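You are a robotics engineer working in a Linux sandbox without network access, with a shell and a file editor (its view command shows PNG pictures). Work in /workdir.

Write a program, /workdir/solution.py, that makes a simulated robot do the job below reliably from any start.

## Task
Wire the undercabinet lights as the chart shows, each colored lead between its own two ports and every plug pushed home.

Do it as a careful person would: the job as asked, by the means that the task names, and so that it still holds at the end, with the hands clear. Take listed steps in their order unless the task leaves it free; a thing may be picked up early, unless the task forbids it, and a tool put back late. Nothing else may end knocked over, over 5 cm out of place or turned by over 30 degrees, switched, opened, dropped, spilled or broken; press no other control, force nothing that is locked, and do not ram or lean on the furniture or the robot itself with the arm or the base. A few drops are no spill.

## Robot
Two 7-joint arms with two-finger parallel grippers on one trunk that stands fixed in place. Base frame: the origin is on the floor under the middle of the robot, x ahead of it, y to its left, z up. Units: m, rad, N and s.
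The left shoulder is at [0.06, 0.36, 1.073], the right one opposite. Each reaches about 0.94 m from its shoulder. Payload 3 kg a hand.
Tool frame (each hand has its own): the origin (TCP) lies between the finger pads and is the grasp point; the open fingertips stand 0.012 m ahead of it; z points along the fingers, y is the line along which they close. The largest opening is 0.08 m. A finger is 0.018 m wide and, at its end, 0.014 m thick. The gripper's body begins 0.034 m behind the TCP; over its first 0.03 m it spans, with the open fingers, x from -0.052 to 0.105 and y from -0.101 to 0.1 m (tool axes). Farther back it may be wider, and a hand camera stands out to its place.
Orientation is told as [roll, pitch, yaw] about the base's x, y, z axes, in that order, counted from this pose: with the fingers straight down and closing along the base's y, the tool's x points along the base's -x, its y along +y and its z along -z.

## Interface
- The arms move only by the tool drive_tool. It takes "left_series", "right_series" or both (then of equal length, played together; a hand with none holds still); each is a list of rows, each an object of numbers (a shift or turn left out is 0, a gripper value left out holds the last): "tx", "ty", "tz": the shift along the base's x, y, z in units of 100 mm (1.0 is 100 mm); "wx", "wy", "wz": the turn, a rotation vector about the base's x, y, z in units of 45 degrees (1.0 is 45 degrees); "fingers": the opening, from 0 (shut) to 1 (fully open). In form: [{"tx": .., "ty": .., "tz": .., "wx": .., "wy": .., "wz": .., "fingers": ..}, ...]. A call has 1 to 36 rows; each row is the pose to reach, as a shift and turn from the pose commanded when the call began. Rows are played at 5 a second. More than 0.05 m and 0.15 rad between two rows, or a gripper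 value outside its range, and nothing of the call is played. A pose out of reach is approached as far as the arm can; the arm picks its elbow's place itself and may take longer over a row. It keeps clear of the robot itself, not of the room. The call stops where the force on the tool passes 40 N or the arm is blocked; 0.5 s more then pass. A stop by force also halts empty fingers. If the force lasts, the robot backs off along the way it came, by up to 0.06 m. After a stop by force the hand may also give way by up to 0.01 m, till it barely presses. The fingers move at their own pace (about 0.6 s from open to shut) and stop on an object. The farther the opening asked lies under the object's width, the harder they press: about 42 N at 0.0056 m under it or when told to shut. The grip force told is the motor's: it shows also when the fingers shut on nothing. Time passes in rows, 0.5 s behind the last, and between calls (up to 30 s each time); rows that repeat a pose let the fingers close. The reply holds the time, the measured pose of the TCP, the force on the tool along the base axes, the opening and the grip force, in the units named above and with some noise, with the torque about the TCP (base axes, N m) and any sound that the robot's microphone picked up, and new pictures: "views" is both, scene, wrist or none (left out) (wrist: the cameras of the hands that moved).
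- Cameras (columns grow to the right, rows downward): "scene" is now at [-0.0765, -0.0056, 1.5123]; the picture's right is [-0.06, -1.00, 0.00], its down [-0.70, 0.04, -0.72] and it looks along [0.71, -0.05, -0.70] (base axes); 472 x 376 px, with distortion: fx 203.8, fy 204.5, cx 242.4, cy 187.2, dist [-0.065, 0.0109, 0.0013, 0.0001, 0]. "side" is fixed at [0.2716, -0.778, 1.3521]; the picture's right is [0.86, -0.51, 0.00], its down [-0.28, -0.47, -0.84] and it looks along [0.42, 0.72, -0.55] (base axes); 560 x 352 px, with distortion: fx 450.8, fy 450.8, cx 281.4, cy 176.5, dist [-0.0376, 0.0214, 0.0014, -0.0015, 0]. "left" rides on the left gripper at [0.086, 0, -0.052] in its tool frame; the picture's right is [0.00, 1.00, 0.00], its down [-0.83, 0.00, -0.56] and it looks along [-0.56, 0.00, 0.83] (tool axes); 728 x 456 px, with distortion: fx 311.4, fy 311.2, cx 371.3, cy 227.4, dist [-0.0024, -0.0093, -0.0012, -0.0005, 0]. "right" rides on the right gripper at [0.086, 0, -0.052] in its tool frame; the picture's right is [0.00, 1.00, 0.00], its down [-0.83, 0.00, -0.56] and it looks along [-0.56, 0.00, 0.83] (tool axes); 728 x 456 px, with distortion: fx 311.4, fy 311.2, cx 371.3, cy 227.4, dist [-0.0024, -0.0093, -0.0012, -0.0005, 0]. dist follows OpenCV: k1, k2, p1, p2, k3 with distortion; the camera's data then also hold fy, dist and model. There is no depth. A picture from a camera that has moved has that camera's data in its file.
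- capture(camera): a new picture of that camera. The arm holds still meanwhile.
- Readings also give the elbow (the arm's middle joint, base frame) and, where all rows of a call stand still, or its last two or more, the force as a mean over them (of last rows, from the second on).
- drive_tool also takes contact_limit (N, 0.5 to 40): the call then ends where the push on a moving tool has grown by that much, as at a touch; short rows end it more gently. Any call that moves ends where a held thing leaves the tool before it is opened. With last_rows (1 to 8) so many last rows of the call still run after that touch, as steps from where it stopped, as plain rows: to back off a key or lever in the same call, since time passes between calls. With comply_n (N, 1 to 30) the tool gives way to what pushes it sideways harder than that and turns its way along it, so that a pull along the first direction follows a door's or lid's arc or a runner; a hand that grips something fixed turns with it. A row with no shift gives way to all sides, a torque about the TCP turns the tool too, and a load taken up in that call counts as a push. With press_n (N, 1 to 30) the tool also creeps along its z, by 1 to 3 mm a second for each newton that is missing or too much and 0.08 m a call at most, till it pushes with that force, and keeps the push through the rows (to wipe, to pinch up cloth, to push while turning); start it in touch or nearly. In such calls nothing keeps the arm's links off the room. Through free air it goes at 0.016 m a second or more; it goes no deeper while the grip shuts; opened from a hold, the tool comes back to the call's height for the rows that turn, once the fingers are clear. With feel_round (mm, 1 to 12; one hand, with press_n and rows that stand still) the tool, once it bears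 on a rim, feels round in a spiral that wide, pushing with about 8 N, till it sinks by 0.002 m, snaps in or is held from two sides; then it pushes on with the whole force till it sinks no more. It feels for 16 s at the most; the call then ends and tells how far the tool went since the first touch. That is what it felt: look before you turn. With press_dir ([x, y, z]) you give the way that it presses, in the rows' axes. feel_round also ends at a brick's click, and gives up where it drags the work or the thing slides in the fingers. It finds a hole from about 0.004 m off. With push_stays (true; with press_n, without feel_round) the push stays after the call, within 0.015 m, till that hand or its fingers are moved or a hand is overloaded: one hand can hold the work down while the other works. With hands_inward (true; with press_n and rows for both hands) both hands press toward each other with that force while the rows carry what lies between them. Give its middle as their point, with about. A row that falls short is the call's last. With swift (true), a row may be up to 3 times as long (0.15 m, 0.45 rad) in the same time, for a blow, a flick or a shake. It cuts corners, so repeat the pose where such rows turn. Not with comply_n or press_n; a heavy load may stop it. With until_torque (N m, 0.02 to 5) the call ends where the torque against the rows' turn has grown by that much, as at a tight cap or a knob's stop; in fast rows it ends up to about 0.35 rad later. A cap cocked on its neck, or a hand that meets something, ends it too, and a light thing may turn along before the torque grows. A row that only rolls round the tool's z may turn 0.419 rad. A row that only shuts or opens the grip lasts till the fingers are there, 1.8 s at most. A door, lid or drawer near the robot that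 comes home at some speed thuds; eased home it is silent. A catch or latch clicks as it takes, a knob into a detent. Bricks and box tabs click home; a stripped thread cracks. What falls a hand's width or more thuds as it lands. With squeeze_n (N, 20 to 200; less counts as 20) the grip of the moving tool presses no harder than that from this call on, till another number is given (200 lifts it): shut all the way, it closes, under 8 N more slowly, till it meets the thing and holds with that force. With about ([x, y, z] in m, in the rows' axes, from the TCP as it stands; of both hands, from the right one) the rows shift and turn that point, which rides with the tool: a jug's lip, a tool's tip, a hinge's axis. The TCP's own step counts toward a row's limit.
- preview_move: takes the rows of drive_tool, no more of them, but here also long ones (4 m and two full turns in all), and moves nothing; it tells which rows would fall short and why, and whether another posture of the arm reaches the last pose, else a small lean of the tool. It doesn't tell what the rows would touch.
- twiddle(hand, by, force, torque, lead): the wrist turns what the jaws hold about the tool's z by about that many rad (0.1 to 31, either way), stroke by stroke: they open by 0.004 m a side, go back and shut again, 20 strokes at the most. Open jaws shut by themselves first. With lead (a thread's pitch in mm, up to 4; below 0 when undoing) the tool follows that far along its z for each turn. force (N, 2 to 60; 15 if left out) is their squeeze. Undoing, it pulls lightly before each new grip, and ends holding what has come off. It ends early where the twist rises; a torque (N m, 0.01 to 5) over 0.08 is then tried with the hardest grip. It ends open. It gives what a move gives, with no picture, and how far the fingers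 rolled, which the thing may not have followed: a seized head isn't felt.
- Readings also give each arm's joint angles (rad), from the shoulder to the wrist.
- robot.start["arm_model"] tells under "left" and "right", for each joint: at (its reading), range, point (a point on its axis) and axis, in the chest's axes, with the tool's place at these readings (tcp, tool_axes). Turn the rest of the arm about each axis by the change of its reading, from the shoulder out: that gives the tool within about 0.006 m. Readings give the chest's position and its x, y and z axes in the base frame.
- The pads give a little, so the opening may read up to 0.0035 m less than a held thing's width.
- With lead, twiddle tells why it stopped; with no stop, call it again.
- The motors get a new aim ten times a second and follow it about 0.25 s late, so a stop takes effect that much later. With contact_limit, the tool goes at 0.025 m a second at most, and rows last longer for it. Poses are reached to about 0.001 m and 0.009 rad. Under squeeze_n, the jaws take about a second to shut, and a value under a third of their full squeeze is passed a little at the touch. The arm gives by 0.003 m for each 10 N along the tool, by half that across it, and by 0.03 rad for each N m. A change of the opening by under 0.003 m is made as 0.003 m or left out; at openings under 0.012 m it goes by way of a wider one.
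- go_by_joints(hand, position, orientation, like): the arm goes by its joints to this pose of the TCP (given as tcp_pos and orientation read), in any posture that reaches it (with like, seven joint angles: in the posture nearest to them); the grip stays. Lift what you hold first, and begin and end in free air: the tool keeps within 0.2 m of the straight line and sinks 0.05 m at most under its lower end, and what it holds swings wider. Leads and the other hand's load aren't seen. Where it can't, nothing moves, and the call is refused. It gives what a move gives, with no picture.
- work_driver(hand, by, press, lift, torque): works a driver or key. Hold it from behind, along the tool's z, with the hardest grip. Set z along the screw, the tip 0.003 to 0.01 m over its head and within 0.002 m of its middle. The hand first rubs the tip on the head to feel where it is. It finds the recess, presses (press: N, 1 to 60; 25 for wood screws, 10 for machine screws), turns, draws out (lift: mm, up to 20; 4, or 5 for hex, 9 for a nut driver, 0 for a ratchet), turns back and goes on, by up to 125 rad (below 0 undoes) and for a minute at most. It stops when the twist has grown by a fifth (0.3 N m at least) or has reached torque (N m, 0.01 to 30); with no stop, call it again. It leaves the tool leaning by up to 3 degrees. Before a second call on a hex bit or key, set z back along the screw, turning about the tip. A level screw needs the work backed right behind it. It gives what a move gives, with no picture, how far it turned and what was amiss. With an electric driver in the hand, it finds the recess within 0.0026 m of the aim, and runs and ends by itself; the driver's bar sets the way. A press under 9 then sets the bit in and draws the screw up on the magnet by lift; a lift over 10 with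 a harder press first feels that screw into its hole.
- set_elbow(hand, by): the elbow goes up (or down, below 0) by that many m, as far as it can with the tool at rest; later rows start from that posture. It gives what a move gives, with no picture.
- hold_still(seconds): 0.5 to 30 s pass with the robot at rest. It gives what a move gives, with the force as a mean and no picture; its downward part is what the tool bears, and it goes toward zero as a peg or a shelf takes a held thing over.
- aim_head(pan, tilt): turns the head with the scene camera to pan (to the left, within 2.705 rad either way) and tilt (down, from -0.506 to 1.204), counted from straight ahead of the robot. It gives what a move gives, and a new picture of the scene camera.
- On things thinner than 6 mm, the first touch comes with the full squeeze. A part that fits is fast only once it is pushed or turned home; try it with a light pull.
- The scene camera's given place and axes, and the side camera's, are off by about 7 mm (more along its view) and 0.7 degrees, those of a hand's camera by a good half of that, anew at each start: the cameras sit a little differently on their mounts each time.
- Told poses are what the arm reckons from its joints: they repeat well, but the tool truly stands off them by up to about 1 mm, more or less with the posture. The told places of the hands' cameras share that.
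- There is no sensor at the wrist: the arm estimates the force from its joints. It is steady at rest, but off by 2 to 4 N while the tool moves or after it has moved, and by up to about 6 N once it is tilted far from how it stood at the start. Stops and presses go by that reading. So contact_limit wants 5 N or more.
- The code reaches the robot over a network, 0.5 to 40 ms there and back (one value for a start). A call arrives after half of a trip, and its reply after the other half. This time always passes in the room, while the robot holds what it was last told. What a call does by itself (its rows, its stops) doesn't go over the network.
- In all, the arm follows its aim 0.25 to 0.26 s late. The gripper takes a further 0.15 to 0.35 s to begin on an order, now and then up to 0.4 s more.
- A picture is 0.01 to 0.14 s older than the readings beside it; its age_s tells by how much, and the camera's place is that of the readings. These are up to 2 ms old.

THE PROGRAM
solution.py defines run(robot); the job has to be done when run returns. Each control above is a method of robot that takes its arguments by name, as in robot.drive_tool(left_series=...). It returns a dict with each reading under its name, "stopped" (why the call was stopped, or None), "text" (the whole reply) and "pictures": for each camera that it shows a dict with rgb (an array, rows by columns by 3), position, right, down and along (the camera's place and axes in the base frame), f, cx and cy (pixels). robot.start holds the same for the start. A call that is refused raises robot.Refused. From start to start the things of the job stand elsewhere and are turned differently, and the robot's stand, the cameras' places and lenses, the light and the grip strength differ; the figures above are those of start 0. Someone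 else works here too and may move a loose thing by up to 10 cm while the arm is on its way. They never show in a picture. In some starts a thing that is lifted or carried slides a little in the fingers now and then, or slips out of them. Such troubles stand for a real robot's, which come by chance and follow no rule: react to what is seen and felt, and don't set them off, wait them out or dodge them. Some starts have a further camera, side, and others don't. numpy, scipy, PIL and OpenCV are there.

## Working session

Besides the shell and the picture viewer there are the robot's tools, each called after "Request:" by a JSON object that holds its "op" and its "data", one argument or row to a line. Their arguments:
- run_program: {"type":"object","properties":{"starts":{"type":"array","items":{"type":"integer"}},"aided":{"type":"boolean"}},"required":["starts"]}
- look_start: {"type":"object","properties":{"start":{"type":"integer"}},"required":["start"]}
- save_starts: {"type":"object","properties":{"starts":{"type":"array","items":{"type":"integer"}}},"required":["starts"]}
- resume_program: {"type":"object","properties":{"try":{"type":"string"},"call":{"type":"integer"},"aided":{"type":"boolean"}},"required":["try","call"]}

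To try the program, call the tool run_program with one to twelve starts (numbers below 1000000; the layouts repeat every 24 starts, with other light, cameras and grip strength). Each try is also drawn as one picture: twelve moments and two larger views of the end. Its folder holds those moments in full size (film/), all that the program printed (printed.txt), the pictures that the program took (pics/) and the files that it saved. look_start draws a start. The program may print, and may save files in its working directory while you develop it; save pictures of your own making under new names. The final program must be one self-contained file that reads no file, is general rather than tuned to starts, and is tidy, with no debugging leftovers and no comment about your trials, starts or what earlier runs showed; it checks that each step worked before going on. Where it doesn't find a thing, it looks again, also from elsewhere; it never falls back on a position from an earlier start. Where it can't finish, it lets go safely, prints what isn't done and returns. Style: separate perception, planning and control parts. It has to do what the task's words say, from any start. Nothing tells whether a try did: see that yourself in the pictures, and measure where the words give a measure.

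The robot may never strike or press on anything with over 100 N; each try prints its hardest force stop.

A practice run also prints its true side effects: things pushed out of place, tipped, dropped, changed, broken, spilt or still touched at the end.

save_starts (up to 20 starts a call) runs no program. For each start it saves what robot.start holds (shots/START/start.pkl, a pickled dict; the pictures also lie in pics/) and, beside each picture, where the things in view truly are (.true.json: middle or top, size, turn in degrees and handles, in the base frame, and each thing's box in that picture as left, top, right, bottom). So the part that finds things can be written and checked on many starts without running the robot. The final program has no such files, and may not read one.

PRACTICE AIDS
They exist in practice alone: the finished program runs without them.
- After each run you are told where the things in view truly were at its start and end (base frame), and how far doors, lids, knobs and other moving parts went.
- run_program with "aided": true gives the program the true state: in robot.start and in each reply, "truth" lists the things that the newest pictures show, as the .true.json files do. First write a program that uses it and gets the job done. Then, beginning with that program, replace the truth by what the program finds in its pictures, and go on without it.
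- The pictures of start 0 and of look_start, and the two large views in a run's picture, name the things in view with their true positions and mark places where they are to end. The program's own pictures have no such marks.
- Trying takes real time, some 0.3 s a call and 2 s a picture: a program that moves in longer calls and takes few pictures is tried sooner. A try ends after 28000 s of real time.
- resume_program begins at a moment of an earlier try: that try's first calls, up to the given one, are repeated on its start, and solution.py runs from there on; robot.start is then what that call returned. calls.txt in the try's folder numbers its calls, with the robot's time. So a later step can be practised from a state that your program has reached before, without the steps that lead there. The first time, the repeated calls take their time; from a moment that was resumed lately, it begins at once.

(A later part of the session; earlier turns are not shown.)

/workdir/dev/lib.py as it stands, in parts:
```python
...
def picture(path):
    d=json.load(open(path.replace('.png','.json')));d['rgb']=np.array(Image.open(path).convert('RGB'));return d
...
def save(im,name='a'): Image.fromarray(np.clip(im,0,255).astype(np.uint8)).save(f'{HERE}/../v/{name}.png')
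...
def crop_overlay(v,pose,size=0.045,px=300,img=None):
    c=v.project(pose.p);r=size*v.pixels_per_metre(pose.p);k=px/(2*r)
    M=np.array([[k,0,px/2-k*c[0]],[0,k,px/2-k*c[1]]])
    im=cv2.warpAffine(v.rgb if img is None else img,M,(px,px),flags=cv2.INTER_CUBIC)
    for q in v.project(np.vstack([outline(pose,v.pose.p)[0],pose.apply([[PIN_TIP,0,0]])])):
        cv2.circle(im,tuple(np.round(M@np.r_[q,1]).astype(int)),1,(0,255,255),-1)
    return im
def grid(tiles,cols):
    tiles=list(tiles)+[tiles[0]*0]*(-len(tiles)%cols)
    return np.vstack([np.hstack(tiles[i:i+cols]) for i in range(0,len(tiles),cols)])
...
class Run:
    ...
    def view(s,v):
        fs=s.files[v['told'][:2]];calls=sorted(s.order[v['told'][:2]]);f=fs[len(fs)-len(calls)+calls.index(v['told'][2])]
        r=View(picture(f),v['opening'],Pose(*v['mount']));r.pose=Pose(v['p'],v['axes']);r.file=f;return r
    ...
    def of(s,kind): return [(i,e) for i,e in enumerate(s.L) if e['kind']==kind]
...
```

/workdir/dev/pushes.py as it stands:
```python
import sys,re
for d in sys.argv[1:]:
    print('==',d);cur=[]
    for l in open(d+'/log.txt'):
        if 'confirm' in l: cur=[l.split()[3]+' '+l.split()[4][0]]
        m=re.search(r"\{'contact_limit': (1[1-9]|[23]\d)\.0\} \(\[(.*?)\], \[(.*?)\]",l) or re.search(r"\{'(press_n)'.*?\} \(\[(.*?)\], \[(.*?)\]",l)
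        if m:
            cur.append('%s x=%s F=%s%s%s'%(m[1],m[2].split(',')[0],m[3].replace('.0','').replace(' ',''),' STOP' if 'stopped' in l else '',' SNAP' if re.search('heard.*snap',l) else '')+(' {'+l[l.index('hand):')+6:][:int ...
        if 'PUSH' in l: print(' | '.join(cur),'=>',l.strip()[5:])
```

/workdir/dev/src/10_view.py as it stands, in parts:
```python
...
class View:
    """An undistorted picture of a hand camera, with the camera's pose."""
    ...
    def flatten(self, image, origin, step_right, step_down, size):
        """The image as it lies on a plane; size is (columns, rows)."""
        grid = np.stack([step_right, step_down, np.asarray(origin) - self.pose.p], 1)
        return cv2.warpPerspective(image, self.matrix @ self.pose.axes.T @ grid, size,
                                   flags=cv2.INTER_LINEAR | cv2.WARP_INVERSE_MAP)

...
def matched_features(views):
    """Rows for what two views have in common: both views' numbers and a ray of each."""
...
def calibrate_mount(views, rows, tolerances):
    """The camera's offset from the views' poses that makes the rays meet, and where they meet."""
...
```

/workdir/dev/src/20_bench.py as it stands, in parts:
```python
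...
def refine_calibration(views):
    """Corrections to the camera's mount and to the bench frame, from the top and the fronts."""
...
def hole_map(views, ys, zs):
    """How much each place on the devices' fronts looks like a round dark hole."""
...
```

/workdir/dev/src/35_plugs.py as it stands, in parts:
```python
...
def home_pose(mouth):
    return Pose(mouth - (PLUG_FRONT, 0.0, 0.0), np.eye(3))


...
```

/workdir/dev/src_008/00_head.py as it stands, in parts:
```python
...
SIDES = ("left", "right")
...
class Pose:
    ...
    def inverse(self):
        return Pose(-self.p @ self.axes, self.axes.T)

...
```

Request:
{"op": "run_program", "data": {
  "starts": [13,2,3,5],
  "aided": true
}}

```text
start 13: the program ran to its end; ended at 420 s after 218 calls; force stops 6, the hardest at 55 N; side effects: none; picture: runs/009_start13/film.png
truly, at the start (base frame, m): yellow lead middle [0.606, 0.21, 0.744]; yellow plug middle [0.69, 0.279, 0.747], turned -61.0 degrees; yellow plug middle [0.695, 0.22, 0.747], turned -63.0 degrees; red lead middle [0.671, 0.182, 0.749]; red plug middle [0.721, 0.115, 0.748], turned 49.0 degrees; red plug middle [0.693, 0.093, 0.747], turned 3.0 degrees; blue lead middle [0.558, -0.063, 0.742]; blue plug middle [0.648, -0.019, 0.747], turned -80.0 degrees; blue plug middle [0.657, -0.075, 0.747], turned -80.0 degrees; black lead middle [0.644, -0.129, 0.743]; black plug middle [0.734, -0.087, 0.747], turned -83.0 degrees; black plug middle [0.742, -0.142, 0.747], turned -83.0 degrees; white lead middle [0.661, -0.306, 0.743]; white plug middle [0.735, -0.239, 0.747], turned -64.0 degrees; white plug middle [0.759, -0.29, 0.747], turned -64.0 degrees; green lead middle [0.684, -0.423, 0.743]
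truly, at the end (base frame, m): yellow lead middle [0.693, 0.1, 0.758]; yellow plug middle [0.785, 0.155, 0.776], turned -90.0 degrees; yellow plug middle [0.786, 0.045, 0.775], turned -90.0 degrees; red lead middle [0.697, 0.176, 0.774]; red plug middle [0.784, 0.091, 0.775], turned 87.0 degrees; red plug middle [0.785, 0.225, 0.776], turned -52.0 degrees; blue lead middle [0.692, -0.137, 0.768]; blue plug middle [0.786, -0.078, 0.775], turned -90.0 degrees; blue plug middle [0.786, -0.198, 0.775], turned -90.0 degrees; black lead middle [0.695, -0.07, 0.757]; black plug middle [0.786, 0.0, 0.775], turned -90.0 degrees; black plug middle [0.785, -0.152, 0.775], turned -93.0 degrees; white lead middle [0.703, -0.34, 0.758]; white plug middle [0.786, -0.288, 0.775], turned -90.0 degrees; white plug middle [0.785, -0.364, 0.774], turned -91.0 degrees; green lead middle [0.705, -0.351, 0.756]
All plugs are home.

start 2: the program ran to its end; ended at 22 s after 9 calls; force stops 0; side effects: none; picture: runs/009_start2/film.png
truly, at the start (base frame, m): yellow lead middle [0.606, 0.381, 0.743]; yellow plug middle [0.703, 0.395, 0.747], turned -98.0 degrees; yellow plug middle [0.695, 0.339, 0.747], turned -98.0 degrees; red lead middle [0.65, 0.297, 0.743]; red plug middle [0.753, 0.286, 0.747], turned -126.0 degrees; red plug middle [0.721, 0.241, 0.747], turned -126.0 degrees; blue lead middle [0.55, 0.104, 0.742]; blue plug middle [0.646, 0.131, 0.747], turned -91.0 degrees; blue plug middle [0.645, 0.075, 0.747], turned -91.0 degrees; black lead middle [0.624, -0.024, 0.743]; black plug middle [0.707, 0.03, 0.747], turned -73.0 degrees; black plug middle [0.723, -0.024, 0.747], turned -73.0 degrees; white lead middle [0.585, -0.122, 0.743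]; white plug middle [0.679, -0.091, 0.747], turned -89.0 degrees; white plug middle [0.681, -0.147, 0.747], turned -89.0 degrees; green lead middle [0.575, -0.28, 0.743]
truly, at the end (base frame, m): yellow lead middle [0.606, 0.381, 0.743]; yellow plug middle [0.703, 0.395, 0.747], turned -98.0 degrees; yellow plug middle [0.695, 0.339, 0.747], turned -98.0 degrees; red lead middle [0.65, 0.297, 0.743]; red plug middle [0.753, 0.286, 0.747], turned -126.0 degrees; red plug middle [0.721, 0.241, 0.747], turned -126.0 degrees; blue lead middle [0.55, 0.104, 0.742]; blue plug middle [0.646, 0.131, 0.747], turned -91.0 degrees; blue plug middle [0.645, 0.075, 0.747], turned -91.0 degrees; black lead middle [0.624, -0.024, 0.743]; black plug middle [0.707, 0.03, 0.747], turned -73.0 degrees; black plug middle [0.723, -0.024, 0.747], turned -73.0 degrees; white lead middle [0.585, -0.122, 0.743]; white plug middle [0.679, -0.091, 0.747], turned -89.0 degrees; white plug middle [0.681, -0.147, 0.747], turned -89.0 degrees; green lead middle [0.575, -0.28, 0.743]
Nothing is wired: the ports could not all be made out.

start 3: the program ran to its end; ended at 421 s after 213 calls; force stops 4, the hardest at 48 N; side effects: none; picture: runs/009_start3/film.png
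truly, at the start (base frame, m): yellow lead middle [0.637, 0.163, 0.743]; yellow plug middle [0.716, 0.222, 0.747], turned -69.0 degrees; yellow plug middle [0.736, 0.17, 0.747], turned -69.0 degrees; red lead middle [0.651, 0.084, 0.744]; red plug middle [0.747, 0.055, 0.747], turned -123.0 degrees; red plug middle [0.715, 0.009, 0.747], turned -123.0 degrees; blue lead middle [0.584, -0.116, 0.743]; blue plug middle [0.673, -0.062, 0.747], turned -70.0 degrees; blue plug middle [0.682, -0.13, 0.747], turned -82.0 degrees; black lead middle [0.659, -0.186, 0.743]; black plug middle [0.753, -0.155, 0.747], turned -90.0 degrees; black plug middle [0.755, -0.211, 0.747], turned -88.0 degrees; white lead middle [0.662, -0.311, 0.743]; white plug middle [0.747, -0.26, 0.747], turned -75.0 degrees; white plug middle [0.761, -0.314, 0.747], turned -75.0 degrees; green lead middle [0.663, -0.5, 0.743]
truly, at the end (base frame, m): yellow lead middle [0.735, 0.06, 0.801]; yellow plug middle [0.786, 0.105, 0.775], turned -90.0 degrees; yellow plug middle [0.785, -0.005, 0.775], turned -90.0 degrees; red lead middle [0.718, 0.071, 0.768]; red plug middle [0.785, 0.175, 0.775], turned -91.0 degrees; red plug middle [0.786, 0.04, 0.775], turned 50.0 degrees; blue lead middle [0.693, -0.188, 0.757]; blue plug middle [0.785, -0.128, 0.775], turned -90.0 degrees; blue plug middle [0.786, -0.249, 0.775], turned -91.0 degrees; black lead middle [0.697, -0.128, 0.758]; black plug middle [0.785, -0.05, 0.776], turned -91.0 degrees; black plug middle [0.785, -0.204, 0.775], turned -90.0 degrees; white lead middle [0.698, -0.393, 0.758]; white plug middle [0.785, -0.339, 0.774], turned -90.0 degrees; white plug middle [0.786, -0.414, 0.775], turned -90.0 degrees; green lead middle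 [0.703, -0.396, 0.761]
All plugs are home.

start 5: the program ran to its end; ended at 415 s after 225 calls; force stops 1, the hardest at 40 N; side effects: none; picture: runs/009_start5/film.png
truly, at the start (base frame, m): yellow lead middle [0.55, 0.417, 0.742]; yellow plug middle [0.648, 0.405, 0.747], turned -113.0 degrees; yellow plug middle [0.626, 0.353, 0.747], turned -113.0 degrees; red lead middle [0.599, 0.262, 0.743]; red plug middle [0.692, 0.296, 0.747], turned -85.0 degrees; red plug middle [0.697, 0.241, 0.747], turned -88.0 degrees; blue lead middle [0.639, 0.168, 0.743]; blue plug middle [0.736, 0.145, 0.747], turned -120.0 degrees; blue plug middle [0.707, 0.097, 0.747], turned -120.0 degrees; black lead middle [0.633, -0.04, 0.743]; black plug middle [0.724, 0.002, 0.747], turned -82.0 degrees; black plug middle [0.732, -0.054, 0.747], turned -82.0 degrees; white lead middle [0.628, -0.206, 0.744]; white plug middle [0.71, -0.147, 0.747], turned -73.0 degrees; white plug middle [0.725, -0.201, 0.748], turned -69.0 degrees; green lead middle [0.65, -0.295, 0.745]
truly, at the end (base frame, m): yellow lead middle [0.693, 0.251, 0.758]; yellow plug middle [0.786, 0.305, 0.775], turned -90.0 degrees; yellow plug middle [0.786, 0.195, 0.775], turned -90.0 degrees; red lead middle [0.694, 0.308, 0.757]; red plug middle [0.786, 0.375, 0.775], turned -90.0 degrees; red plug middle [0.786, 0.24, 0.775], turned -90.0 degrees; blue lead middle [0.696, 0.01, 0.761]; blue plug middle [0.786, 0.072, 0.775], turned -90.0 degrees; blue plug middle [0.785, -0.048, 0.776], turned -90.0 degrees; black lead middle [0.696, 0.073, 0.757]; black plug middle [0.786, 0.15, 0.775], turned -90.0 degrees; black plug middle [0.786, -0.003, 0.775], turned -90.0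 degrees; white lead middle [0.725, -0.226, 0.761]; white plug middle [0.785, -0.14, 0.775], turned -87.0 degrees; white plug middle [0.785, -0.214, 0.774], turned -90.0 degrees; green lead middle [0.705, -0.204, 0.755]
All plugs are home.
```

```bash
cd /workdir/dev; cat > ov.sh <<'E'
#!/bin/bash
# compact overview of runs
for d in "$@"; do echo "== $d"; grep -v '^  #' $d/log.txt | grep -v ^SURVEY | python3 -c "
import sys,re
o=[]
for l in sys.stdin:
    m=re.match(r' confirm cpu \S+ (\w+)->(\d+) (\w)\w+ (WIRE|SHIFT).*cost (\S+).*tilt (\S+) tw (\S+)',l)
    if m: o.append('%s%s%s%s:%.1f'%(m[1][:3],m[2],m[3],'' if m[4]=='WIRE' else '/S',float(m[5])))
    elif l.startswith(' PUSH ok'): o[-1]+='+'
    elif l.startswith('ports'): o.append('ports '+' '.join(l.split()[-2:]))
    elif l.startswith('calibrated'): pass
    else: o.append('<'+l.strip()[:110]+'>')
print(' '.join(o))"; echo "   feel: $(grep -c press_n $d/log.txt) thud: $(grep -c thud $d/log.txt) hidden: $(grep ^SURVEY $d/log.txt | grep -c "\['") wide: $(grep ^SURVEY $d/log.txt | grep -vc 'views 4')"; done
E
chmod +x ov.sh; ./ov.sh ../runs/009*; grep -h calibrated ../runs/009*/log.txt | cut -c1-170; ls ../runs/009_start13/film
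```

```text
== ../runs/009_start13
ports 0.0345 ryrykbkbgwwg gre8r:0.5+ blu5r:0.4+ bla6r:0.3+ red2l:1.7+ yel3l:0.6+ yel1l:0.4 <PIN -2.3>+ gre11r:1.1+ whi10r:0.8 <PUSH FAILED [-18.0, -264.3, 32.2] h-0 r0> whi10r:1.3+ whi9r/S:4.8 blu7r:2.5+ whi9r/S:3.9 whi9r:0.3+ bla4r/S:5.5 bla4r:0.7+ red0l/S:6.1 red0l:2.9 <PIN -4.3>+ <INSPECT [0.8, 1.3, -0.8, 0.1, -0.6, -0.2, -1.5, -0.8, -1.8, -1.5, -1.9, -1.2]> <END 419.7>
   feel: 3 thud: 0 hidden: 0 wide: 0
== ../runs/009_start2
<!! find_ports Trouble the ports could not all be made out> <!! find_ports Trouble the ports could not all be made out> <!! find_ports Trouble the ports could not all be made out> <!! ports_and_chart Trouble the ports could not all be made out> <END 21.9>
   feel: 0 thud: 0 hidden: 0 wide: 0
== ../runs/009_start3
<!! find_ports Trouble the ports could not all be made out> ports 0.0323 ryrykbkbgwwg blu5r:0.4 <PIN -4.8>+ whi10r:0.4 <PIN 2.2>+ red2l:0.5 <PIN 6.3> <PUSH FAILED [-23.1, 180.3, 37.7] h-0 r0> bla6r:0.4 <PIN -4.8>+ yel3l:0.7+ whi9r:0.8+ gre8r:0.5 <PIN -3.3>+ yel1l:0.8+ red0l:0.4+ gre11r:1.0+ red2l/S:4.0 red2l/S:3.3 red2l:1.8 <PIN -3.4>+ blu7r:2.5 <PIN -3.8>+ bla4r/S:2.9 bla4r:1.1 <PIN -5.0>+ <INSPECT [0.3, 1.9, 0.8, -0.2, -0.7, -0.8, -1.6, -1.2, -1.2, -0.6, -1.1, -1.0]> <END 421.0>
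   feel: 8 thud: 0 hidden: 0 wide: 0
== ../runs/009_start5
<!! find_ports Trouble the ports could not all be made out> ports 0.0348 ryrykbkbgwwg red0l:0.3+ red2l:0.3+ yel1l:0.3+ whi9r:0.3+ gre8r:0.3+ blu5l:0.5+ yel3l:0.3+ bla4l:0.3+ gre11r:0.7+ bla6l:1.0+ blu7r/S:4.0 blu7r:0.5+ whi10r/S:7.6 whi9r/S:3.9 whi9r:0.4 <PIN -1.5>+ whi10r:6.8 <!! take Setback something kept the fingers from coming down> whi10r/S:7.1 whi10r:3.9 <PIN 3.0>+ <INSPECT [0.5, 0.4, 0.4, -0.2, -1.2, -0.7, -1.7, -1.8, -2.5, -2.0, -2.2, -1.3]> <END 415.0>
   feel: 2 thud: 0 hidden: 3 wide: 1
calibrated 1.7223 ('left', [0.1, -0.3, 9.2], [800.5, -100.4, 743.2], -0.15) ('right', [-1.3, 0.9, -4.5], [800.5, -100.4, 743.2], -0.15)
calibrated 2.3649 ('left', [-0.5, 0.8, 9.0], [801.2, -101.2, 745.3], 0.02) ('right', [-1.5, -0.1, -4.6], [800.3, -99.7, 739.6], -0.02)
calibrated 1.9322 ('left', [2.3, 1.3, -6.2], [799.3, 56.9, 742.1], 0.24) ('right', [0.4, -0.7, -3.3], [799.3, 56.9, 742.1], 0.24)
calibrated 1.6904 ('left', [1.9, -1.0, -0.8], [800.0, -144.6, 739.2], -0.21) ('right', [-2.5, -0.6, 1.2], [800.0, -144.6, 739.2], -0.21)
calibrated 3.5283 ('left', [0.7, 0.8, -1.3], [800.3, -146.1, 742.2], -0.01) ('right', [-3.9, 1.6, 0.4], [798.8, -143.1, 744.4], -0.08)
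calibrated 1.8085 ('left', [-1.1, -3.3, 1.8], [799.5, 42.7, 741.1], 0.18) ('right', [1.3, -2.9, -3.5], [799.5, 42.7, 741.1], 0.18)
calibrated 2.5808 ('left', [-1.9, -2.5, 1.2], [799.3, 43.2, 742.4], 0.06) ('right', [1.3, -3.3, -3.4], [801.0, 42.2, 738.0], 0.01)
00_0s.png
01_27s.png
02_49s.png
03_72s.png
04_98s.png
05_118s.png
06_156s.png
07_184s.png
08_239s.png
09_295s.png
10_347s.png
11_420s.png
```

View /workdir/runs/009_start3/film.png

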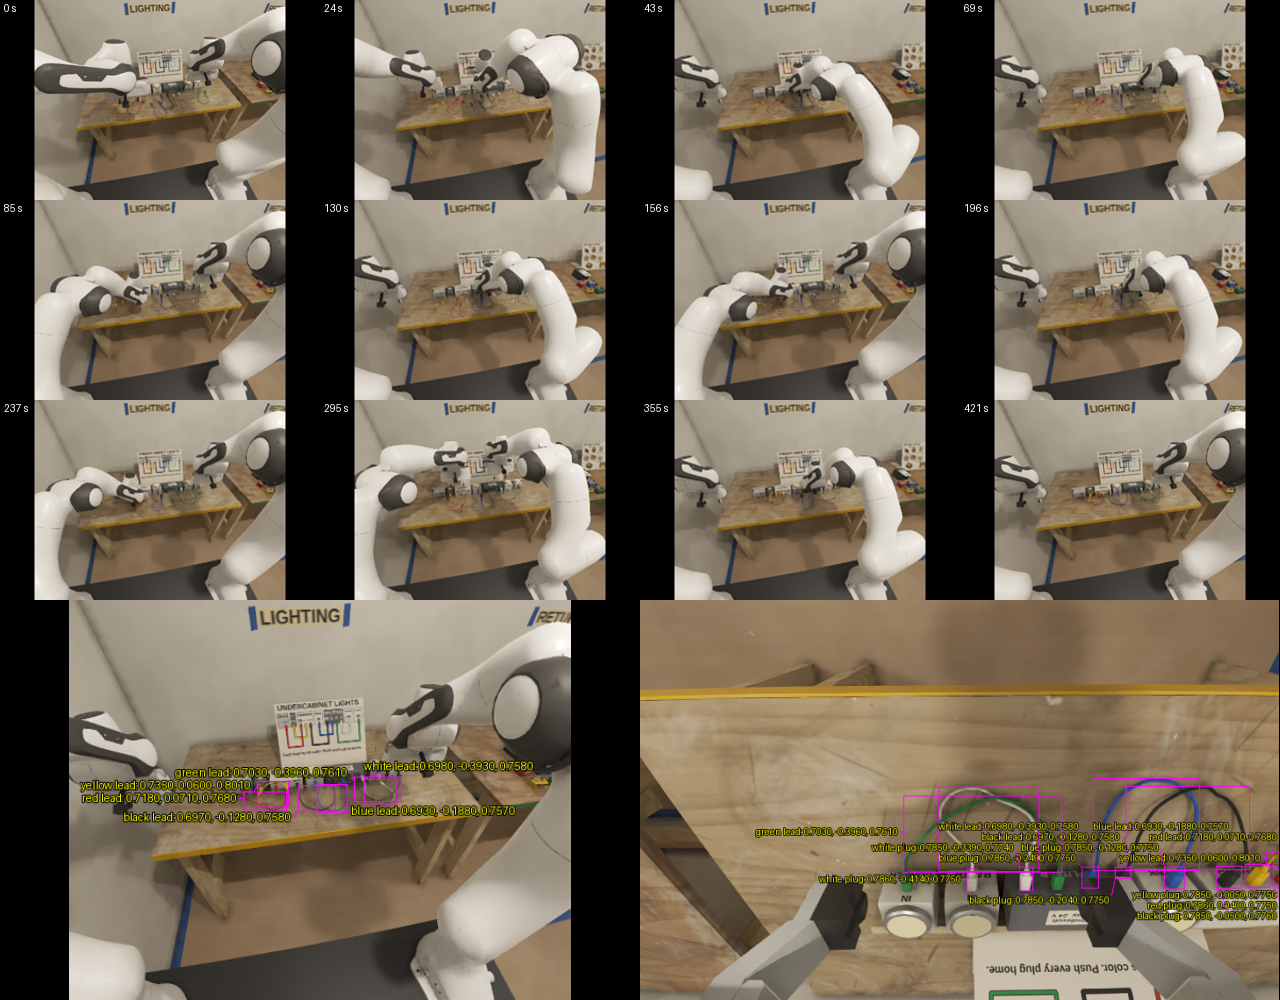

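```bash
cd /workdir/dev; cat > t22.py <<'E'
from lib import *
fb=find_bench
def find_bench2(points):
    p=points[(abs(points[:,2])<0.015)&(points[:,0]<-0.01)];z=p[:,2]*1000+ZB-740
    f=points[(abs(points[:,0])<0.005)&(points[:,2]>0.008)]
    print('   ',' '.join('%3d'%h for h in np.histogram(z,np.arange(-4.5,10.6,1))[0]),'-> %.1f'%(fb(points).p[2]*1000+ZB-740),len(f))
    return fb(points)
ims=[]
for name in sys.argv[1:]:
  F={side:[picture(f) for f in sorted(glob.glob(f'../runs/{name}/pics/*{side}.png'))[:8]] for side in SIDES};M={};P=[]
  for side in SIDES:
    V=[View(p,0.08) for p in F[side][:5]];M[side],q=calibrate_mount(V,matched_features(V),(24.,9.,3.,1.8));P.append(q)
  B0=fb(np.vstack(P));print(name,B0.p.round(4));A=[]
  refine_calibration.__globals__['find_bench']=find_bench2
  for side in SIDES:
    B=B0;m=M[side]
    for k in range(2):
        ZB=B.p[2]*1000;dm,db=refine_calibration([View(p,0.08,m,B.inverse()) for p in F[side]]);m=m@dm;B=B@db
    print((m.p*1000).round(1),np.degrees(Rotation.from_matrix(m.axes).as_rotvec()).round(2))
    A+=[View(p,0.08,m,B.inverse()) for p in F[side]]
  ys=np.arange(-0.45,0.45,0.0005);zs=np.arange(0.012,0.058,0.0005)
  ims.append(hole_map(A,ys,zs)[::-1,::-1]*900)
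  ims.append(np.mean([v.flatten(v.rgb,(0,.45,.058),(0,-.0005,0),(0,0,-.0005),(len(ys),len(zs))).mean(2) for v in (A[6],A[14])],0)*2)
save(np.vstack(ims))
E
python3 t22.py 009_start{13,2,3,5}
```

```text
009_start13 [ 0.8005 -0.1004  0.7432]
      0   0   0   1   0   2   0   6  46 196 112  36  31  20  20 -> 5.2 1425
      0   1   0   0   0   1   1   3  45 185 115  40  26  19  11 -> 5.3 1215
[-0.5  0.8  9. ] [0.07 0.16 0.11]
      6  10  49 169 141 124  76  84  56  45  36  23  38  24  24 -> -0.5 860
      5  18  87 181 152  98  84  64  53  34  35  21  26  25  28 -> -0.4 921
[-1.5 -0.1 -4.6] [-0.37  0.38  0.59]
009_start2 [0.7993 0.0569 0.7421]
      0   1   2   1   4  16  53 191 143 102  67  38  29  22  28 -> 3.3 1447
      0   1   2   0   5  15  81 203 154  90  54  46  31  20  28 -> 3.2 1292
[ 1.1  1.3 -6.1] [-0.04  0.23 -0.06]
     11  10  33  87 122  86  61  55  44  45  43  32  32  33  32 -> -0.2 1439
     11  14  37 114 132  90  56  56  49  38  41  32  33  27  28 -> 7.0 1243
[-0.9  0.8 -2.7] [ 0.08  0.29 -0.37]
009_start3 [ 0.8    -0.1446  0.7392]
      1   3  15  43  84 116 147  81  36  18  28  15  25  27  26 -> 8.7 1291
      2   2   3  14  62  94 111  95  55  30  21  18  20  22  25 -> 2.1 978
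[ 1.7  0.1 -0.6] [-0.22  0.04 -0.39]
    100 119  83  68  60  34  37  34  30  44  35  45  46  28  17 -> -3.5 997
    108 114  69  60  54  37  34  29  35  38  38  41  46  22  12 -> 4.3 1110
[-3.2 -0.9  0. ] [-0.19  0.1   0.51]
009_start5 [0.7995 0.0427 0.7411]
      0   2   3  13  70 275 186  72  53  21  11  27  10  15  20 -> 1.3 1322
      0   2   4  11  63 261 189  78  51  21  14  27  11  19  22 -> 1.3 1323
[-2.4 -3.5  1.2] [-0.2  -0.04  0.21]
      3  11  72 156 112  73  75  77  41  42  30  43  58  48  45 -> -1.0 1159
      3  22 110 166 107  75  82  68  41  39  30  45  48  48  43 -> 6.5 1200
[ 0.8 -2.6 -3.1] [-0.09  0.62  0.03]
```

View /workdir/v/a.png

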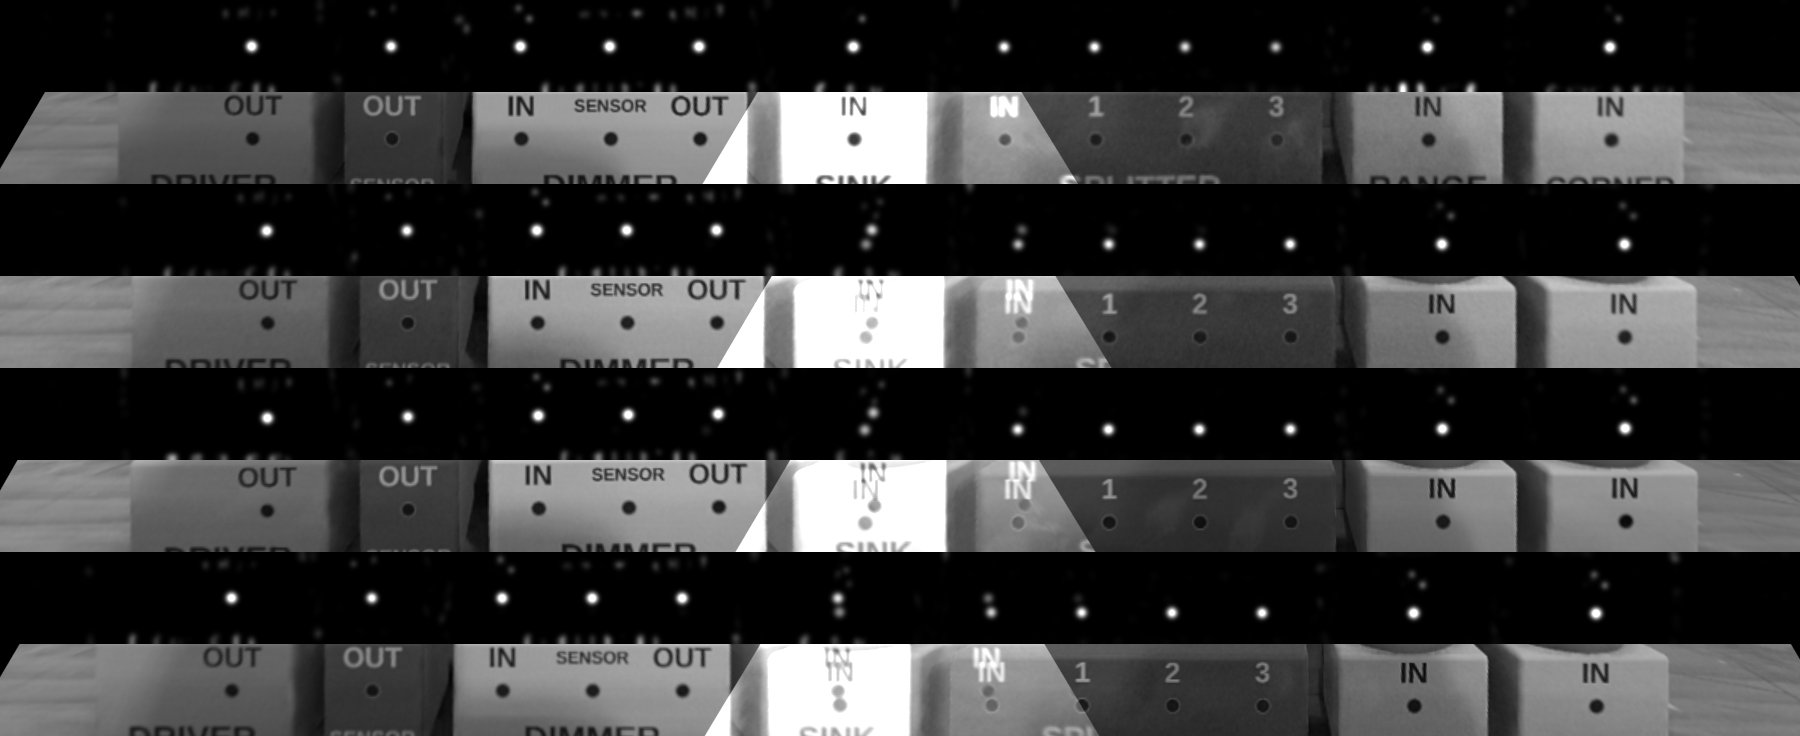

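```bash
cd /workdir/dev; cat > t23.py <<'E'
from lib import *
t=[]
for name,port in (('009_start13',0),('009_start3',2)):
    R=Run(name);e=R.of('inspect')[-1][1]
    for v in e['views'][::2]: t.append(crop_overlay(R.view(v),home_pose(R.ports[port]),0.07,380)[::-1,::-1])
    print([x for x in e['truth'] if x['name']=='red plug'])
save(grid(t,4))
E
python3 t23.py | cut -c1-600; grep -h 'stopped' ../runs/009_start{13,3,5}/log.txt | grep -v 'changed by' | grep -v 'it sank' | cut -c1-250; python3 pushes.py ../runs/009_start13 | cut -c1-300
```

```text
[{'name': 'red plug', 'centre': [0.784, 0.091, 0.775], 'size': [0.014, 0.014, 0.048], 'yaw': 87.0, 'tilt': 90, 'foot_top_z': [0.768, 0.782]}, {'name': 'red plug', 'centre': [0.785, 0.225, 0.776], 'size': [0.014, 0.014, 0.048], 'yaw': -52.0, 'tilt': 88, 'foot_top_z': [0.768, 0.784]}]
[{'name': 'red plug', 'centre': [0.785, 0.175, 0.775], 'size': [0.014, 0.014, 0.048], 'yaw': -91.0, 'tilt': 90, 'foot_top_z': [0.768, 0.782]}, {'name': 'red plug', 'centre': [0.786, 0.04, 0.775], 'size': [0.014, 0.014, 0.048], 'yaw': 50.0, 'tilt': 90, 'foot_top_z': [0.768, 0.782]}]
  #67 drive_tool t 133.7 [('l', 4)] {'contact_limit': 40.0} ([0.7785, 0.0453, 0.788], [-7.0, 3.0, 2.0], 0.013) stopped in row 4 (left hand): the force on the tool passed its limit at 43 N (the readings are from after the stop); the commanded pose is 
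  #91 drive_tool t 174.7 [('r', 5)] {'contact_limit': 33.0} ([0.7762, -0.4557, 0.7838], [2.0, -0.0, -0.0], 0.0131) stopped in row 5 (right hand): the force on the tool passed its limit at 40 N (the readings are from after the stop); the commanded pos
  #105 drive_tool t 213.1 [('r', 4)] {'contact_limit': 40.0} ([0.7746, -0.3639, 0.7783], [-5.0, 1.0, 3.0], 0.0132) stopped in row 4 (right hand): the force on the tool passed its limit at 48 N (the readings are from after the stop); the commanded pos
  #130 drive_tool t 256.3 [('r', 1)]  ([0.7208, -0.3088, 0.7547], [1.0, 0.0, 3.0], 0.0018) stopped in row 1 (right hand): the force on the tool passed its limit at 40 N (the readings are from after the stop); the commanded pose is now the measured on
  #200 drive_tool t 380.3 [('l', 11)]  ([0.6212, 0.2125, 0.8321], [13.0, -10.0, -4.0], 0.0023) stopped in row 9 (left hand): the force on the tool passed its limit at 55 N (the readings are from after the stop); the commanded pose is now the measured
  #203 drive_tool t 384.4 [('l', 2)]  ([0.6243, 0.2079, 0.8584], [13.0, -8.0, -8.0], 0.0244) stopped in row 2 (left hand): the force on the tool passed its limit at 47 N (the readings are from after the stop); the commanded pose is now the measured o
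  #45 drive_tool t 107.5 [('l', 5)] {'contact_limit': 40.0} ([0.7705, 0.0322, 0.7785], [-2.0, -0.0, 0.0], 0.0131) stopped in row 4 (left hand): the force on the tool passed its limit at 48 N (the readings are from after the stop); the commanded pose 
  #121 drive_tool t 243.4 [('l', 5)] {'contact_limit': 33.0} ([0.7727, 0.1703, 0.7796], [-5.0, -1.0, 1.0], 0.0131) stopped in row 5 (left hand): the force on the tool passed its limit at 43 N (the readings are from after the stop); the commanded pose
  #135 drive_tool t 273.7 [('r', 5)] {'contact_limit': 40.0} ([0.7764, -0.5058, 0.786], [-4.0, 0.0, 2.0], 0.013) stopped in row 5 (right hand): the force on the tool passed its limit at 43 N (the readings are from after the stop); the commanded pose 
  #171 drive_tool t 337.1 [('l', 4)] {'contact_limit': 40.0} ([0.7775, 0.0382, 0.7797], [-4.0, -0.0, 2.0], 0.0131) stopped in row 4 (left hand): the force on the tool passed its limit at 41 N (the readings are from after the stop); the commanded pose
  #174 drive_tool t 314.0 [('r', 8)] {'contact_limit': 10.0} ([0.6516, -0.1557, 0.7542], [-1.0, -1.0, 0.0], 0.0173) stopped in row 8 (right hand): the force on the tool passed its limit at 40 N (the readings are from after the stop); the commanded po
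== ../runs/009_start13
green->8 r | 12 x=0.7728 F=-8,-0,3 | 33 x=0.7775 F=-33,-2,9 SNAP => ok [-15.2, -143.9, 34.8] h0 r-1
blue->5 r | 12 x=0.7759 F=1,-1,-1 STOP | 33 x=0.7835 F=-0,-3,1 STOP SNAP => ok [-14.1, 21.8, 34.8] h-0 r-0
black->6 r | 12 x=0.7769 F=-9,-2,1 | 33 x=0.7824 F=-30,-4,7 SNAP => ok [-14.2, -53.8, 34.6] h-0 r-0
red->2 l | 12 x=0.7806 F=-2,2,-4 | 33 x=0.7881 F=-21,7,2 SNAP => ok [-10.1, 191.3, 32.7] h-0 r-1
yellow->3 l | 12 x=0.7683 F=-5,4,2 STOP | press_n x=0.7741 F=-3,2,0 STOP {it sank and bears again, or is held from two sides; the commanded pose is now the measured one} => ok [-16.1, 146.5, 34.1] h-0 r-2
yellow->1 l | 12 x=0.7777 F=-1,1,-1 STOP | 33 x=0.7829 F=-7,3,2 STOP SNAP => ok [-16.5, 256.5, 34.0] h0 r-1
green->11 r | 12 x=0.7709 F=-0,1,0 STOP | 33 x=0.7762 F=2,-0,-0 STOP SNAP => ok [-16.7, -356.0, 34.7] h0 r-0
white->10 r | 12 x=0.7713 F=-1,0,1 STOP | 33 x=0.7733 F=-1,1,-0 STOP | press_n x=0.7732 F=-10,-0,2 => FAILED [-18.0, -264.3, 32.2] h-0 r0
white->10 r | 12 x=0.7709 F=3,1,-0 STOP | 33 x=0.7759 F=-4,0,3 STOP SNAP => ok [-16.3, -264.3, 34.0] h-0 r-1
blue->7 r | 12 x=0.7739 F=-9,-1,3 | 33 x=0.7785 F=-36,-3,9 SNAP => ok [-15.1, -98.8, 34.7] h-0 r-1
white->9 r | 12 x=0.7771 F=1,0,-1 STOP | 33 x=0.782 F=-5,0,3 STOP SNAP => ok [-15.1, -188.8, 35.1] h0 r-0
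black->4 r | 12 x=0.7742 F=-6,-3,1 | 33 x=0.7792 F=-31,-8,7 SNAP => ok [-13.7, 99.9, 34.5] h0 r-1
red->0 l | 12 x=0.7672 F=-3,2,0 STOP | press_n x=0.7773 F=-4,2,-0 STOP SNAP {it sank and bears again, or is held from two sides; the commanded pose is now the measured one ['heard: snap']} => ok [-16.0, 326.1, 31.2] h-0 r-2
```

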